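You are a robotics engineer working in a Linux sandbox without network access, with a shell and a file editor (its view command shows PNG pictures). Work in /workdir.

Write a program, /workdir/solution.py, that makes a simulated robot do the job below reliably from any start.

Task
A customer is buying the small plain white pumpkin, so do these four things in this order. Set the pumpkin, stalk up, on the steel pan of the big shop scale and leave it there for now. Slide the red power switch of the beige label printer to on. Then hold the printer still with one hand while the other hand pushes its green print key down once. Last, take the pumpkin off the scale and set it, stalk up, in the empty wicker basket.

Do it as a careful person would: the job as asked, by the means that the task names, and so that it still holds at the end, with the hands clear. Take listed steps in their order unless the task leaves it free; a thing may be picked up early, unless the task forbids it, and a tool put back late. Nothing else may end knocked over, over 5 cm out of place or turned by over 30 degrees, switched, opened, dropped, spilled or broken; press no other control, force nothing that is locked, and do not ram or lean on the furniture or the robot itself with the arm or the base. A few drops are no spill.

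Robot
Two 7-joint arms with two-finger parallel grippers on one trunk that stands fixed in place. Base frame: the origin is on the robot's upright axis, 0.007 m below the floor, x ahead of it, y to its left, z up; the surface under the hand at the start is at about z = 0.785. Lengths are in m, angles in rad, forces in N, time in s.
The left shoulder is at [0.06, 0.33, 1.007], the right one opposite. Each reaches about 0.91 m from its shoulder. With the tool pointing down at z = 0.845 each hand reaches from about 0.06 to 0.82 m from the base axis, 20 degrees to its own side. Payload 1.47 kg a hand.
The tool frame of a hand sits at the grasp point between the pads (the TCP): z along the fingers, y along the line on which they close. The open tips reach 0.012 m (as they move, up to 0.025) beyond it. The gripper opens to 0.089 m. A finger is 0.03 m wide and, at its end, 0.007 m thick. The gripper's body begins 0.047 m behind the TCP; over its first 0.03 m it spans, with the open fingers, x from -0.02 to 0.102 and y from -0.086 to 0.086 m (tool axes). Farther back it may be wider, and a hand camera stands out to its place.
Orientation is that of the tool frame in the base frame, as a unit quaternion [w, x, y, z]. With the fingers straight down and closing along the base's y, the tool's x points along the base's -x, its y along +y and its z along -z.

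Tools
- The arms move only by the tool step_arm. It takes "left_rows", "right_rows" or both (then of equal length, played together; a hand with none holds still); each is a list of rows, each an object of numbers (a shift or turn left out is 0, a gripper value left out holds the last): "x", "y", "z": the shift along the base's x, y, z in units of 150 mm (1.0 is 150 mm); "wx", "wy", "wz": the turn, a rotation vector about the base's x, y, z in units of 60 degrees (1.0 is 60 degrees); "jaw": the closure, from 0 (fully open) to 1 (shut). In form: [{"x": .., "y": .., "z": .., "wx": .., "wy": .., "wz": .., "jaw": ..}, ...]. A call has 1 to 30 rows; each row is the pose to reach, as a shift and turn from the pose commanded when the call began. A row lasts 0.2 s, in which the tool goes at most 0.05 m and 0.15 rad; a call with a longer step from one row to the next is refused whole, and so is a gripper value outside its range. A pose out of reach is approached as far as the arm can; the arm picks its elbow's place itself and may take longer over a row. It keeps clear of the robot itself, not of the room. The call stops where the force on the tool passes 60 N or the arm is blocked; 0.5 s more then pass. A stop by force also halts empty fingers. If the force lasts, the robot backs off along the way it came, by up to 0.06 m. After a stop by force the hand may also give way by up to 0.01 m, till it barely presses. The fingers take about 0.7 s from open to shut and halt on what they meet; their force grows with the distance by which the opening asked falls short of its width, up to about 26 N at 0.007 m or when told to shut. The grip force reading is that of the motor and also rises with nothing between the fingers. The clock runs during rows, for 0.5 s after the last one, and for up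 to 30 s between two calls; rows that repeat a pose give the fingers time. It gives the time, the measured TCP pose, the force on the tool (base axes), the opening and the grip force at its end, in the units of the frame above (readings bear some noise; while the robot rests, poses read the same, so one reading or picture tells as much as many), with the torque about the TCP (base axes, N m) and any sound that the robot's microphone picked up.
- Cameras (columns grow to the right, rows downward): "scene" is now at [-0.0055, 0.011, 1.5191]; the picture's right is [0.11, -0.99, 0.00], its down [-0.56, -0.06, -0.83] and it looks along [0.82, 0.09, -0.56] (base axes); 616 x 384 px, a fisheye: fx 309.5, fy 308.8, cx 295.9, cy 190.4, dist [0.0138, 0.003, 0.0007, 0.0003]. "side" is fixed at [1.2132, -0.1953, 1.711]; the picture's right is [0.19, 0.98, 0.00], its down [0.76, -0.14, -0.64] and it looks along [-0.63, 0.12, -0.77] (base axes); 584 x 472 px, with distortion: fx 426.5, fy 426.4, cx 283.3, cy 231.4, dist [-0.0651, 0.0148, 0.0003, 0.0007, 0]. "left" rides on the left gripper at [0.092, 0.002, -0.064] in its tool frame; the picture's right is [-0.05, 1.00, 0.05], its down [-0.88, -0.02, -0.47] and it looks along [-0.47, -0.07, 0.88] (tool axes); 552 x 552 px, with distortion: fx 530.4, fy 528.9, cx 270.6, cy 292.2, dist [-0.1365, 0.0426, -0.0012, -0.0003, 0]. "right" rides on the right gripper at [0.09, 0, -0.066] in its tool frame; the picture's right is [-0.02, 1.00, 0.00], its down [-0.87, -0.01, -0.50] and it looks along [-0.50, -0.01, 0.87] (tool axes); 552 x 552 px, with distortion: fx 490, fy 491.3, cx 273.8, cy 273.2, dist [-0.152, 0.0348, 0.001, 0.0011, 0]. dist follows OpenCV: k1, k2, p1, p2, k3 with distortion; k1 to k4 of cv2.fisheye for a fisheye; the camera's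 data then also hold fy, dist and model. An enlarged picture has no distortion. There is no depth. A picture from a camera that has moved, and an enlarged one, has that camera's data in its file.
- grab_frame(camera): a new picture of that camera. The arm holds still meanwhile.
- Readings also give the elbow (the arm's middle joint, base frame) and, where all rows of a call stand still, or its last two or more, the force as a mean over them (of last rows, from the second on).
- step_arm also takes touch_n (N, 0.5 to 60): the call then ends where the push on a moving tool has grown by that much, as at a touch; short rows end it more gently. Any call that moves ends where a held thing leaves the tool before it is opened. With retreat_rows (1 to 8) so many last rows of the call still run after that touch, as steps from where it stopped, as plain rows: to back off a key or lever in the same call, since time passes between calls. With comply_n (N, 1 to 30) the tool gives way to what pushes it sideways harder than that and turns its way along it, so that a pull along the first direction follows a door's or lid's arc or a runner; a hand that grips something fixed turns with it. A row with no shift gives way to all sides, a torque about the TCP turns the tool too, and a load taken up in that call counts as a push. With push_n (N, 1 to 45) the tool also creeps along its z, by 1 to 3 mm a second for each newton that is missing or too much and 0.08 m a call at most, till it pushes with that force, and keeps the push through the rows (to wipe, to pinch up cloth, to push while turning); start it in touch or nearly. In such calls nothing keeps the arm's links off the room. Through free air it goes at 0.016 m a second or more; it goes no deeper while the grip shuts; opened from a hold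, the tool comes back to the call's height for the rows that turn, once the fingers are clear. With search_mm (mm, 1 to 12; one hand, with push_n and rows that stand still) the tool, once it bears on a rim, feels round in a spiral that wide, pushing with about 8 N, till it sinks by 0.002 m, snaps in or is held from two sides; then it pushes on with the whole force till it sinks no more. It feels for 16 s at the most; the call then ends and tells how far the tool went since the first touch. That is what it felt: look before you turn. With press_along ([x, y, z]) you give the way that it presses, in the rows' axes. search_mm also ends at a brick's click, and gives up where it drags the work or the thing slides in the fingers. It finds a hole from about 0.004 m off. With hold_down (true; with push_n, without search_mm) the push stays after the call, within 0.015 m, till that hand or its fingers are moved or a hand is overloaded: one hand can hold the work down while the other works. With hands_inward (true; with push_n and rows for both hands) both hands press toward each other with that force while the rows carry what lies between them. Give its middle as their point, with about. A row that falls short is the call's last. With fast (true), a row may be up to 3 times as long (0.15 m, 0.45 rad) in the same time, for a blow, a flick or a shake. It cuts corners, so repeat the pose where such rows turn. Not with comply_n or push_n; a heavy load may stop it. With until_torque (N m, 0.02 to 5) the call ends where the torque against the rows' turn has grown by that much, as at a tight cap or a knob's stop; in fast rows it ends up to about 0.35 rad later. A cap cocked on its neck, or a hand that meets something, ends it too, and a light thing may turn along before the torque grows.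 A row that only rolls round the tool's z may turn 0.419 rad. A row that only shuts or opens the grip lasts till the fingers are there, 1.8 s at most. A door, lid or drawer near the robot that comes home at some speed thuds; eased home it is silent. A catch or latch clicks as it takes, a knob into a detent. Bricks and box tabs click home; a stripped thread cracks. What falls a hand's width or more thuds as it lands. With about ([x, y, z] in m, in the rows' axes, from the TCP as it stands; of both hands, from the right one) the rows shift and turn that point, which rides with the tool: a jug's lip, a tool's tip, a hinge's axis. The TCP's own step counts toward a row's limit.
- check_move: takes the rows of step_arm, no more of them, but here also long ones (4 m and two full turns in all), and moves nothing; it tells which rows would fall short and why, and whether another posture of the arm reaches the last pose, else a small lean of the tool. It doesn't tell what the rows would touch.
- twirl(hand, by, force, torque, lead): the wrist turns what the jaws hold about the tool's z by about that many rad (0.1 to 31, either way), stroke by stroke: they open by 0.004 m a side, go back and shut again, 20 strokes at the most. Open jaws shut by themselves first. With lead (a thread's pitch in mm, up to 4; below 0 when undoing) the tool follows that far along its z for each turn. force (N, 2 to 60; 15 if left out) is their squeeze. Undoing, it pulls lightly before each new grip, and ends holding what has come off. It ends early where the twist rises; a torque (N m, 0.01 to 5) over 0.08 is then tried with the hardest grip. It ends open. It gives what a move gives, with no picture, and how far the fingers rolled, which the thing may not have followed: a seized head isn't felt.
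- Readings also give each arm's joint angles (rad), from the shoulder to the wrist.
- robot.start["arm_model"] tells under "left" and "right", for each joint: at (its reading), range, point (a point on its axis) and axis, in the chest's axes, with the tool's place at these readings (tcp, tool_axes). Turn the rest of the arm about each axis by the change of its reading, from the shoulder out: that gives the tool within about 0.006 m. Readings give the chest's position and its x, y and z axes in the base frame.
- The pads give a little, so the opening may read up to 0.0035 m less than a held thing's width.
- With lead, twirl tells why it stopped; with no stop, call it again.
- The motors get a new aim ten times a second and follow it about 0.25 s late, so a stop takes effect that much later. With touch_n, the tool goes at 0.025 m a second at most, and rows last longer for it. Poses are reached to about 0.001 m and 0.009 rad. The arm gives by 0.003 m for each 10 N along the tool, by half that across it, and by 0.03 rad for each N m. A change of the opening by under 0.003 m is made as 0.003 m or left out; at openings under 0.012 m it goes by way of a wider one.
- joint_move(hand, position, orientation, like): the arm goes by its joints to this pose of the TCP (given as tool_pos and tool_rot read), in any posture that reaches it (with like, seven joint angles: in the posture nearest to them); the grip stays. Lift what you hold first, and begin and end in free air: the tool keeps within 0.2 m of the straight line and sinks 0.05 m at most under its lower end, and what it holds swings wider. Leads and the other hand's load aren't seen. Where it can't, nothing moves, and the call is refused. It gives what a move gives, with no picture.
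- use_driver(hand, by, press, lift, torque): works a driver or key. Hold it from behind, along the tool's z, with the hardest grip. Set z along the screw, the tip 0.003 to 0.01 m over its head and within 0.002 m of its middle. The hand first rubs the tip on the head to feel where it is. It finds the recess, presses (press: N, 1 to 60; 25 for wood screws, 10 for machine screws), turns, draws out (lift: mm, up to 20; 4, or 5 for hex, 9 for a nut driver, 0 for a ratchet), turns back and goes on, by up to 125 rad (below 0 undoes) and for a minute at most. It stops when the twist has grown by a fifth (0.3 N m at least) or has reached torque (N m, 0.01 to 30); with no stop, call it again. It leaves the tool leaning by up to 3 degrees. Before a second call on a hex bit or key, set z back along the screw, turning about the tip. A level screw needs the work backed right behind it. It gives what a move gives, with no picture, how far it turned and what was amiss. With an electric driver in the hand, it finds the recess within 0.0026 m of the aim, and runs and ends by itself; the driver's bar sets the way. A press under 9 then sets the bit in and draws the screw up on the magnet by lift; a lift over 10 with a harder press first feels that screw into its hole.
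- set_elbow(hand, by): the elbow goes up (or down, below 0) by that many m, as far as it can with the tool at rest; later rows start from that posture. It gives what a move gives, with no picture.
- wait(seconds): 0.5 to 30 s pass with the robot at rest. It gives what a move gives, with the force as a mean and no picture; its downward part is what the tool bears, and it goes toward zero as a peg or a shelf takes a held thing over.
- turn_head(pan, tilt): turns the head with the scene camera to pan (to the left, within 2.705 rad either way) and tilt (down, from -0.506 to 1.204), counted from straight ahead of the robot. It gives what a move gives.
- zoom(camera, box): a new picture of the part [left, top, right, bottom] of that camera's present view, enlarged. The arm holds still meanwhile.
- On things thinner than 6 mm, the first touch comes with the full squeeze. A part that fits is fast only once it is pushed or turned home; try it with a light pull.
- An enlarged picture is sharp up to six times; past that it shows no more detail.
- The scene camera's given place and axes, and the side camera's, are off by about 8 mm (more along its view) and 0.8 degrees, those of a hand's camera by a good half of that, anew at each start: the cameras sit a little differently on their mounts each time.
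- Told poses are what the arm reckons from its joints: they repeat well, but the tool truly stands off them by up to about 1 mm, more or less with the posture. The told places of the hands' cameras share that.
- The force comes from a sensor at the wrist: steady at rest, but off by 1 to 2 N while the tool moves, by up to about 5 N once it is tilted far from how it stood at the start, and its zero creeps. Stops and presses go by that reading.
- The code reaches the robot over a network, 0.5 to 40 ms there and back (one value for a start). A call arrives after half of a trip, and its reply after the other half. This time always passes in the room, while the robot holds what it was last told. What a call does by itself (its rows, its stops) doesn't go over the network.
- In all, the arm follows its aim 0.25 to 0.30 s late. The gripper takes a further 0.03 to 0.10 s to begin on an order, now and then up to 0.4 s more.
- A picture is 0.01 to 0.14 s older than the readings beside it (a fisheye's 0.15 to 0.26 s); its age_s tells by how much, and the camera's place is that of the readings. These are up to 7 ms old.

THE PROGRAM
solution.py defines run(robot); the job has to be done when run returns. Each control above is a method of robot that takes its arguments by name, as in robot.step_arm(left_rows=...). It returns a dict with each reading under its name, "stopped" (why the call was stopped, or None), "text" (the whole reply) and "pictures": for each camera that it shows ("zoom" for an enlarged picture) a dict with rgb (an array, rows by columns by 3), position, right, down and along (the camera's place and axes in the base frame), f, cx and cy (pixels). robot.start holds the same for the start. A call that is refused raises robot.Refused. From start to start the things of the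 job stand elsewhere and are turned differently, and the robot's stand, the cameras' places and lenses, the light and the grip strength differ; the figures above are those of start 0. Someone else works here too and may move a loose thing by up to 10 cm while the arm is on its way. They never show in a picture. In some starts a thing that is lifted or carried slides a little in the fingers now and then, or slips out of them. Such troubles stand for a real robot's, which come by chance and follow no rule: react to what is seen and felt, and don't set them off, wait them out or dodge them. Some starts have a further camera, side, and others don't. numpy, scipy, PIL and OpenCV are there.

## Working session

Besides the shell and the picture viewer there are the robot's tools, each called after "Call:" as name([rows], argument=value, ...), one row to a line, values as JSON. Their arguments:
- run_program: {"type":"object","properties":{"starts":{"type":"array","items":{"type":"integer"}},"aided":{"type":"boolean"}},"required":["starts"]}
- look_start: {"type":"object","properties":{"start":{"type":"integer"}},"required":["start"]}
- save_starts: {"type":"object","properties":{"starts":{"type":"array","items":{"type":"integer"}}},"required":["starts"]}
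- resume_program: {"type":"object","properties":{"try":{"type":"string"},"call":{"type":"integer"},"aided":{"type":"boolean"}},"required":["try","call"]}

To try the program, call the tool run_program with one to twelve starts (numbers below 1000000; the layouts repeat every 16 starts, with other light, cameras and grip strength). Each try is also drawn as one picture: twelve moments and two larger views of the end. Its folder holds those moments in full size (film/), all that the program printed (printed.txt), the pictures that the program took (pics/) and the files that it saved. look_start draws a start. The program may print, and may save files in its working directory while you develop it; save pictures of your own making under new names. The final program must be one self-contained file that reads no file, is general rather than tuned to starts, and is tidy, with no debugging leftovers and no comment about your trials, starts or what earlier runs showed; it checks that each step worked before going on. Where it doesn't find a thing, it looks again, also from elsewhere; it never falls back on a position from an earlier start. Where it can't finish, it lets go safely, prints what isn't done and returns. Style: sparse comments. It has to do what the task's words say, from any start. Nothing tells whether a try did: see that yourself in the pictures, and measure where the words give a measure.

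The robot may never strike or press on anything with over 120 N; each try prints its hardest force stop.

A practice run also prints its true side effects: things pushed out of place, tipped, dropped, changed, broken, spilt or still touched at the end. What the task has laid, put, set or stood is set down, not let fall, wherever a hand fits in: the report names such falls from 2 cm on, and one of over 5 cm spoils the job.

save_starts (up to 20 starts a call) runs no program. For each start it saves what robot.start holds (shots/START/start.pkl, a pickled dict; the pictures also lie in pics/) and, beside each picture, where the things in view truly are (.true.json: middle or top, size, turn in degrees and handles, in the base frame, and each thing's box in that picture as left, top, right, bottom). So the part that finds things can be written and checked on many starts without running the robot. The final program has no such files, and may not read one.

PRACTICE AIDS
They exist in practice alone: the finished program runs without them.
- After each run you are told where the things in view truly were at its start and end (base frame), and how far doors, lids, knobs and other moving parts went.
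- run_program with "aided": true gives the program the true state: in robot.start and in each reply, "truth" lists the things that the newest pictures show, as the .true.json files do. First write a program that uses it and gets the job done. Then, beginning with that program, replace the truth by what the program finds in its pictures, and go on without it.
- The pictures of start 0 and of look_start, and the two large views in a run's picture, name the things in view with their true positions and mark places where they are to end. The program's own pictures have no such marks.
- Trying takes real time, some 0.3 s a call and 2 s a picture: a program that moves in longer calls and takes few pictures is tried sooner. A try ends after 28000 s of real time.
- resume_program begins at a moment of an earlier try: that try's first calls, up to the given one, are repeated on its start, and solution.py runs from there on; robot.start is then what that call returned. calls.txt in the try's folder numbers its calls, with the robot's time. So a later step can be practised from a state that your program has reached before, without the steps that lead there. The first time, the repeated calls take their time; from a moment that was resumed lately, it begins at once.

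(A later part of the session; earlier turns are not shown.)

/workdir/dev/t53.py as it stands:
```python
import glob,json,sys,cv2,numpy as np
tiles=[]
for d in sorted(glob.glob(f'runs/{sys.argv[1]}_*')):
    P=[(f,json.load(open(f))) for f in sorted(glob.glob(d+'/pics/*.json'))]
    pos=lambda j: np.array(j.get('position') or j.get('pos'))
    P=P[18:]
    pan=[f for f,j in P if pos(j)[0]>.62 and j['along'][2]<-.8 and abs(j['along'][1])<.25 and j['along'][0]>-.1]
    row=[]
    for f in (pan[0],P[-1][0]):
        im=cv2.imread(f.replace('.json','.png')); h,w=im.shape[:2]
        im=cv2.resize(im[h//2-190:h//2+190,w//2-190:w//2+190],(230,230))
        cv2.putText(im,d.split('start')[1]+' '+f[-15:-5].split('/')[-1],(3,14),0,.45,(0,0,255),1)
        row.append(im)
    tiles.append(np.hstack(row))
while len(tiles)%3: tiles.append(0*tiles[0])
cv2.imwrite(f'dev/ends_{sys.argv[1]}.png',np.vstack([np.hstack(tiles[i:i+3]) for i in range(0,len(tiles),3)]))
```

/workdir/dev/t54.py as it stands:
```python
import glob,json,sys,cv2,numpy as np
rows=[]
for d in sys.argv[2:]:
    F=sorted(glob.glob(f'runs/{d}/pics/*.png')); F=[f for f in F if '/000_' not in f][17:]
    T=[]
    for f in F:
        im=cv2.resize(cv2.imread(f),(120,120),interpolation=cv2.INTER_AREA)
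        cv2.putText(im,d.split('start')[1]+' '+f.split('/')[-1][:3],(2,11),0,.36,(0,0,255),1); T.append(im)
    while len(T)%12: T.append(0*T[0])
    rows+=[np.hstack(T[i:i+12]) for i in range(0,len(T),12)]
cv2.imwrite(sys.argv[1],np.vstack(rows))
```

View /workdir/dev/slips_051.png

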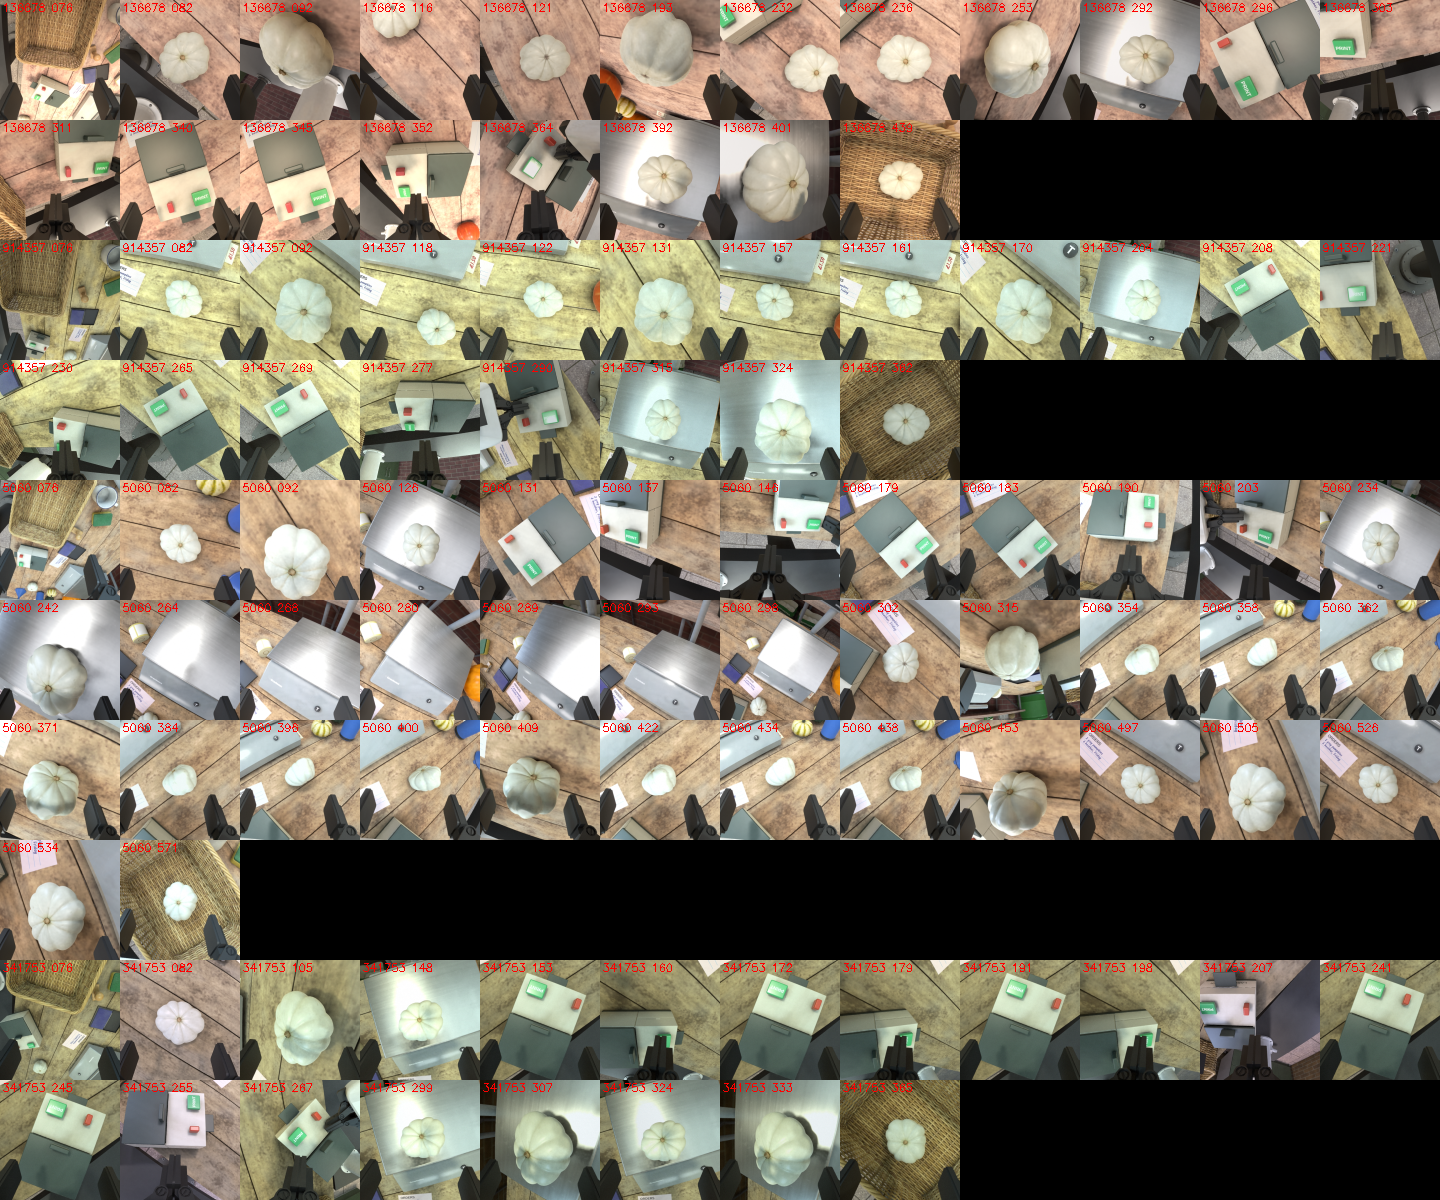

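```bash
cd /workdir && python3 dev/t53.py 052 && python3 dev/t54.py dev/looks_052.png 052_start703179 052_start172449 052_start113375 052_start456643; python3 - <<'E'
import cv2,numpy as np
a=cv2.imread('/workdir/dev/ends_052.png'); b=cv2.imread('/workdir/dev/looks_052.png')
a=np.hstack([a,np.zeros((a.shape[0],b.shape[1]-a.shape[1],3),np.uint8)])
cv2.imwrite('/workdir/dev/check_052.png',np.vstack([a,b]))
E
```

```text
(no output)
```

View /workdir/runs/052_start172449/film.png

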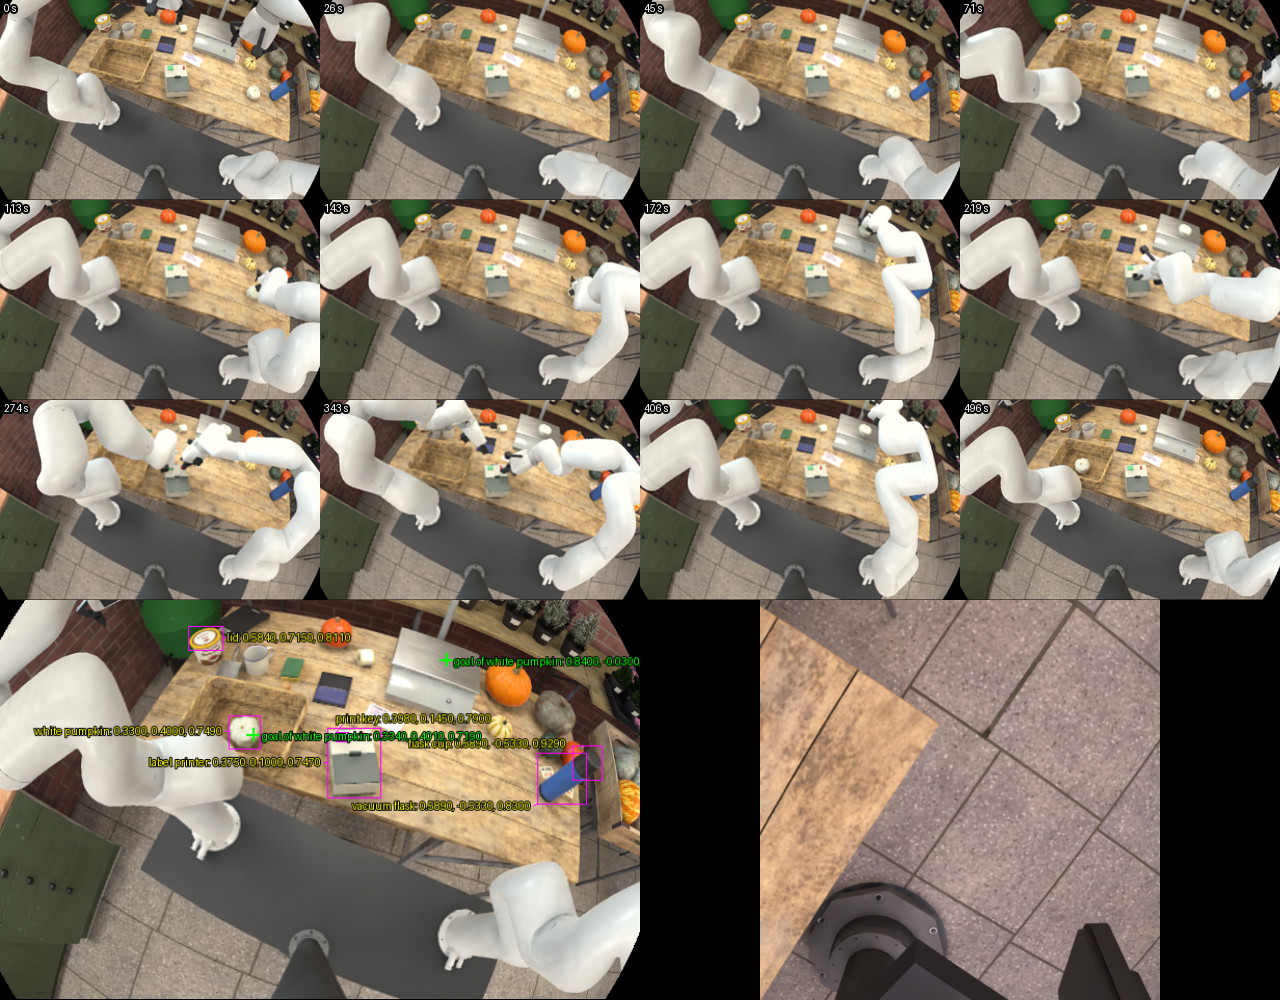

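View /workdir/dev/check_052.png

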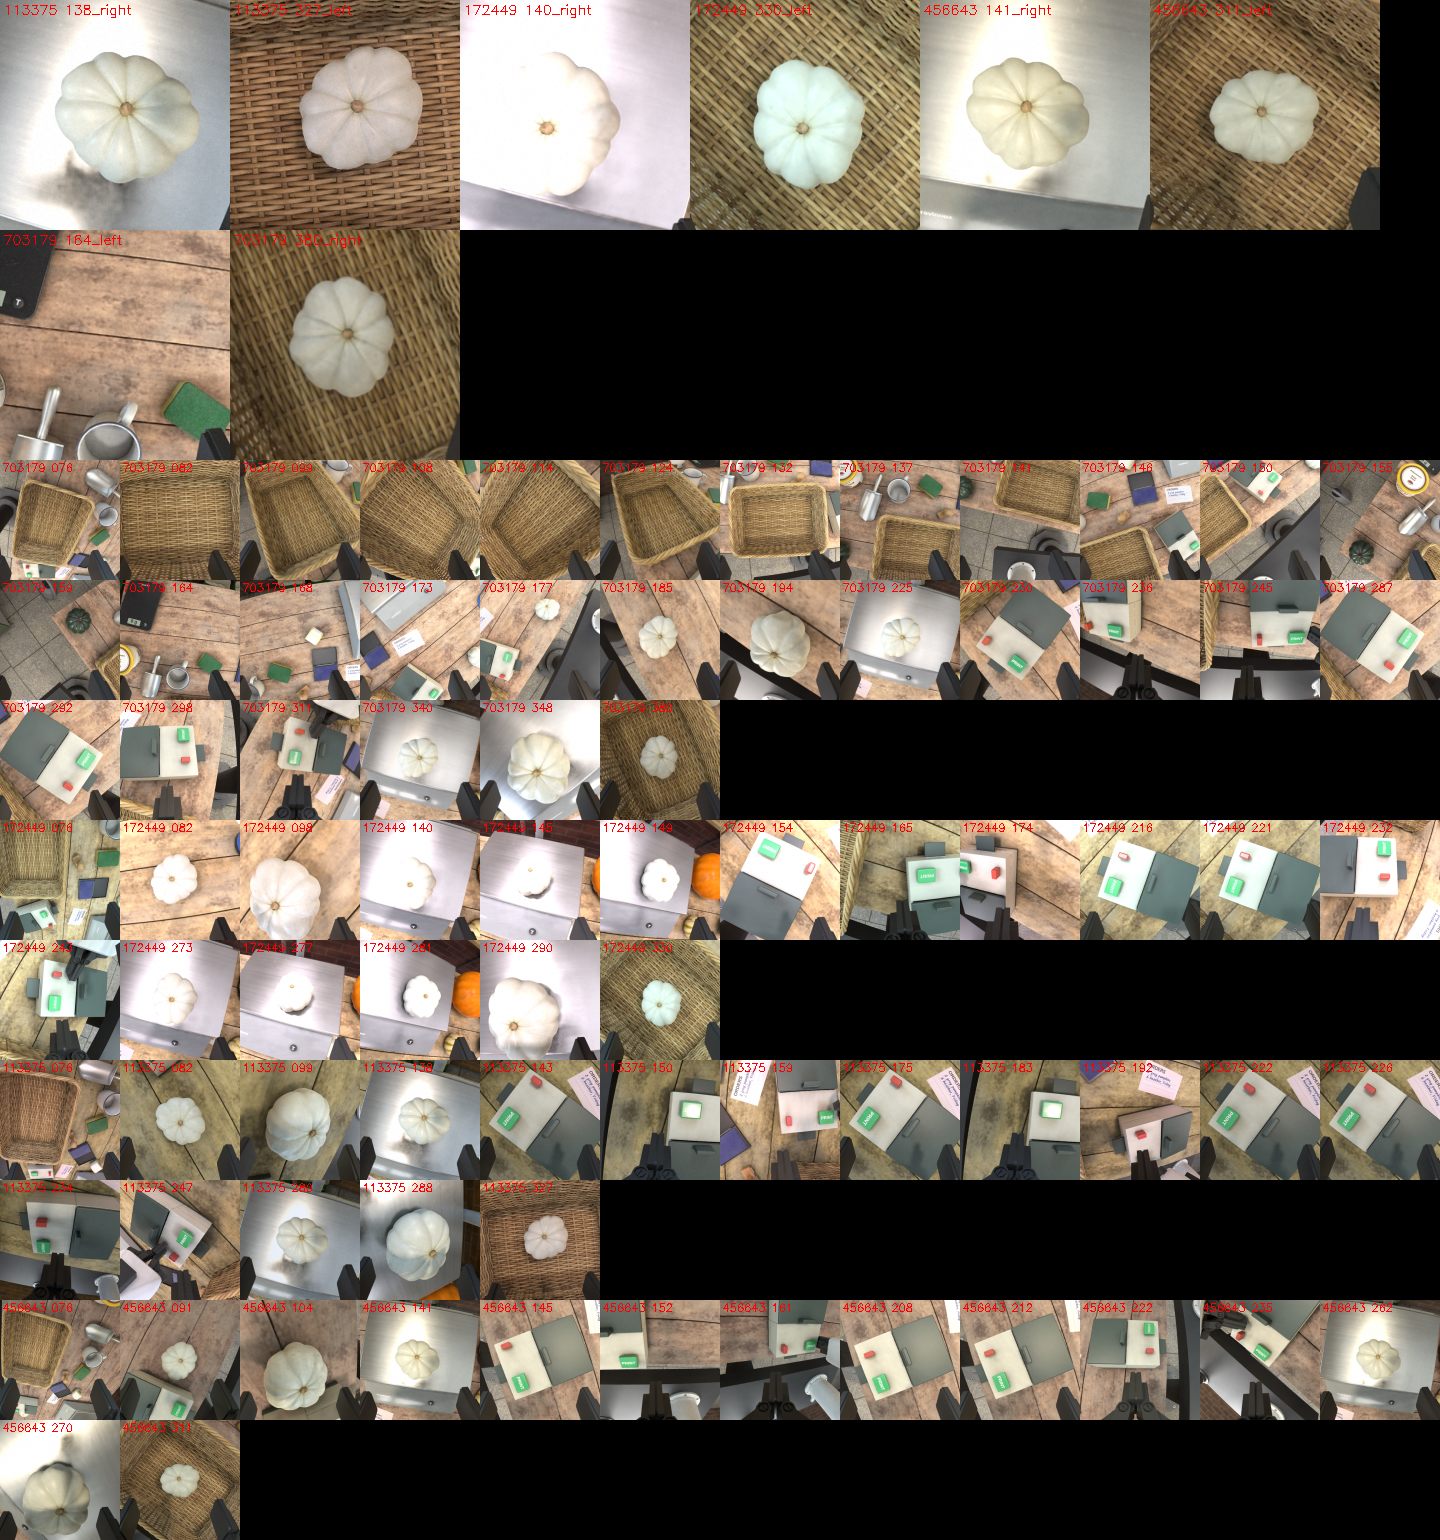

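```bash
cd /workdir && md5sum solution.py runs/051_start5060/solution.py runs/052_start703179/solution.py; grep -c "open(\|pickle\|truth\|np.load\|imread\|imwrite" solution.py; grep -n "^import\|^from\|print(" solution.py; for d in runs/051_* runs/052_*; do echo -n "${d#*start}:$(ls $d/pics/*.png | grep -vc /000_) "; done
```

```text
71a594bbe248f6aed44c204387dd988b  solution.py
71a594bbe248f6aed44c204387dd988b  runs/051_start5060/solution.py
71a594bbe248f6aed44c204387dd988b  runs/052_start703179/solution.py
0
2:import itertools
3:from contextlib import suppress
4:from dataclasses import dataclass, field, replace
5:from functools import cached_property, lru_cache, partial
7:import cv2
8:import numpy as np
9:from scipy import ndimage
10:from scipy.optimize import least_squares, minimize
11:from scipy.spatial.distance import cdist
12:from scipy.spatial.transform import Rotation
1409:            print("The pumpkin slipped out of the hand.")
1580:            print(f"Held up: {trouble}.")
1583:            print("Done.")
1585:    print(f"Not done: {', '.join(steps)}.")
136678:37 305838:31 341753:37 473293:31 482632:31 492208:31 493447:31 5060:55 656170:31 896482:31 901964:31 914357:37 113375:34 172449:35 456643:31 703179:47 
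```

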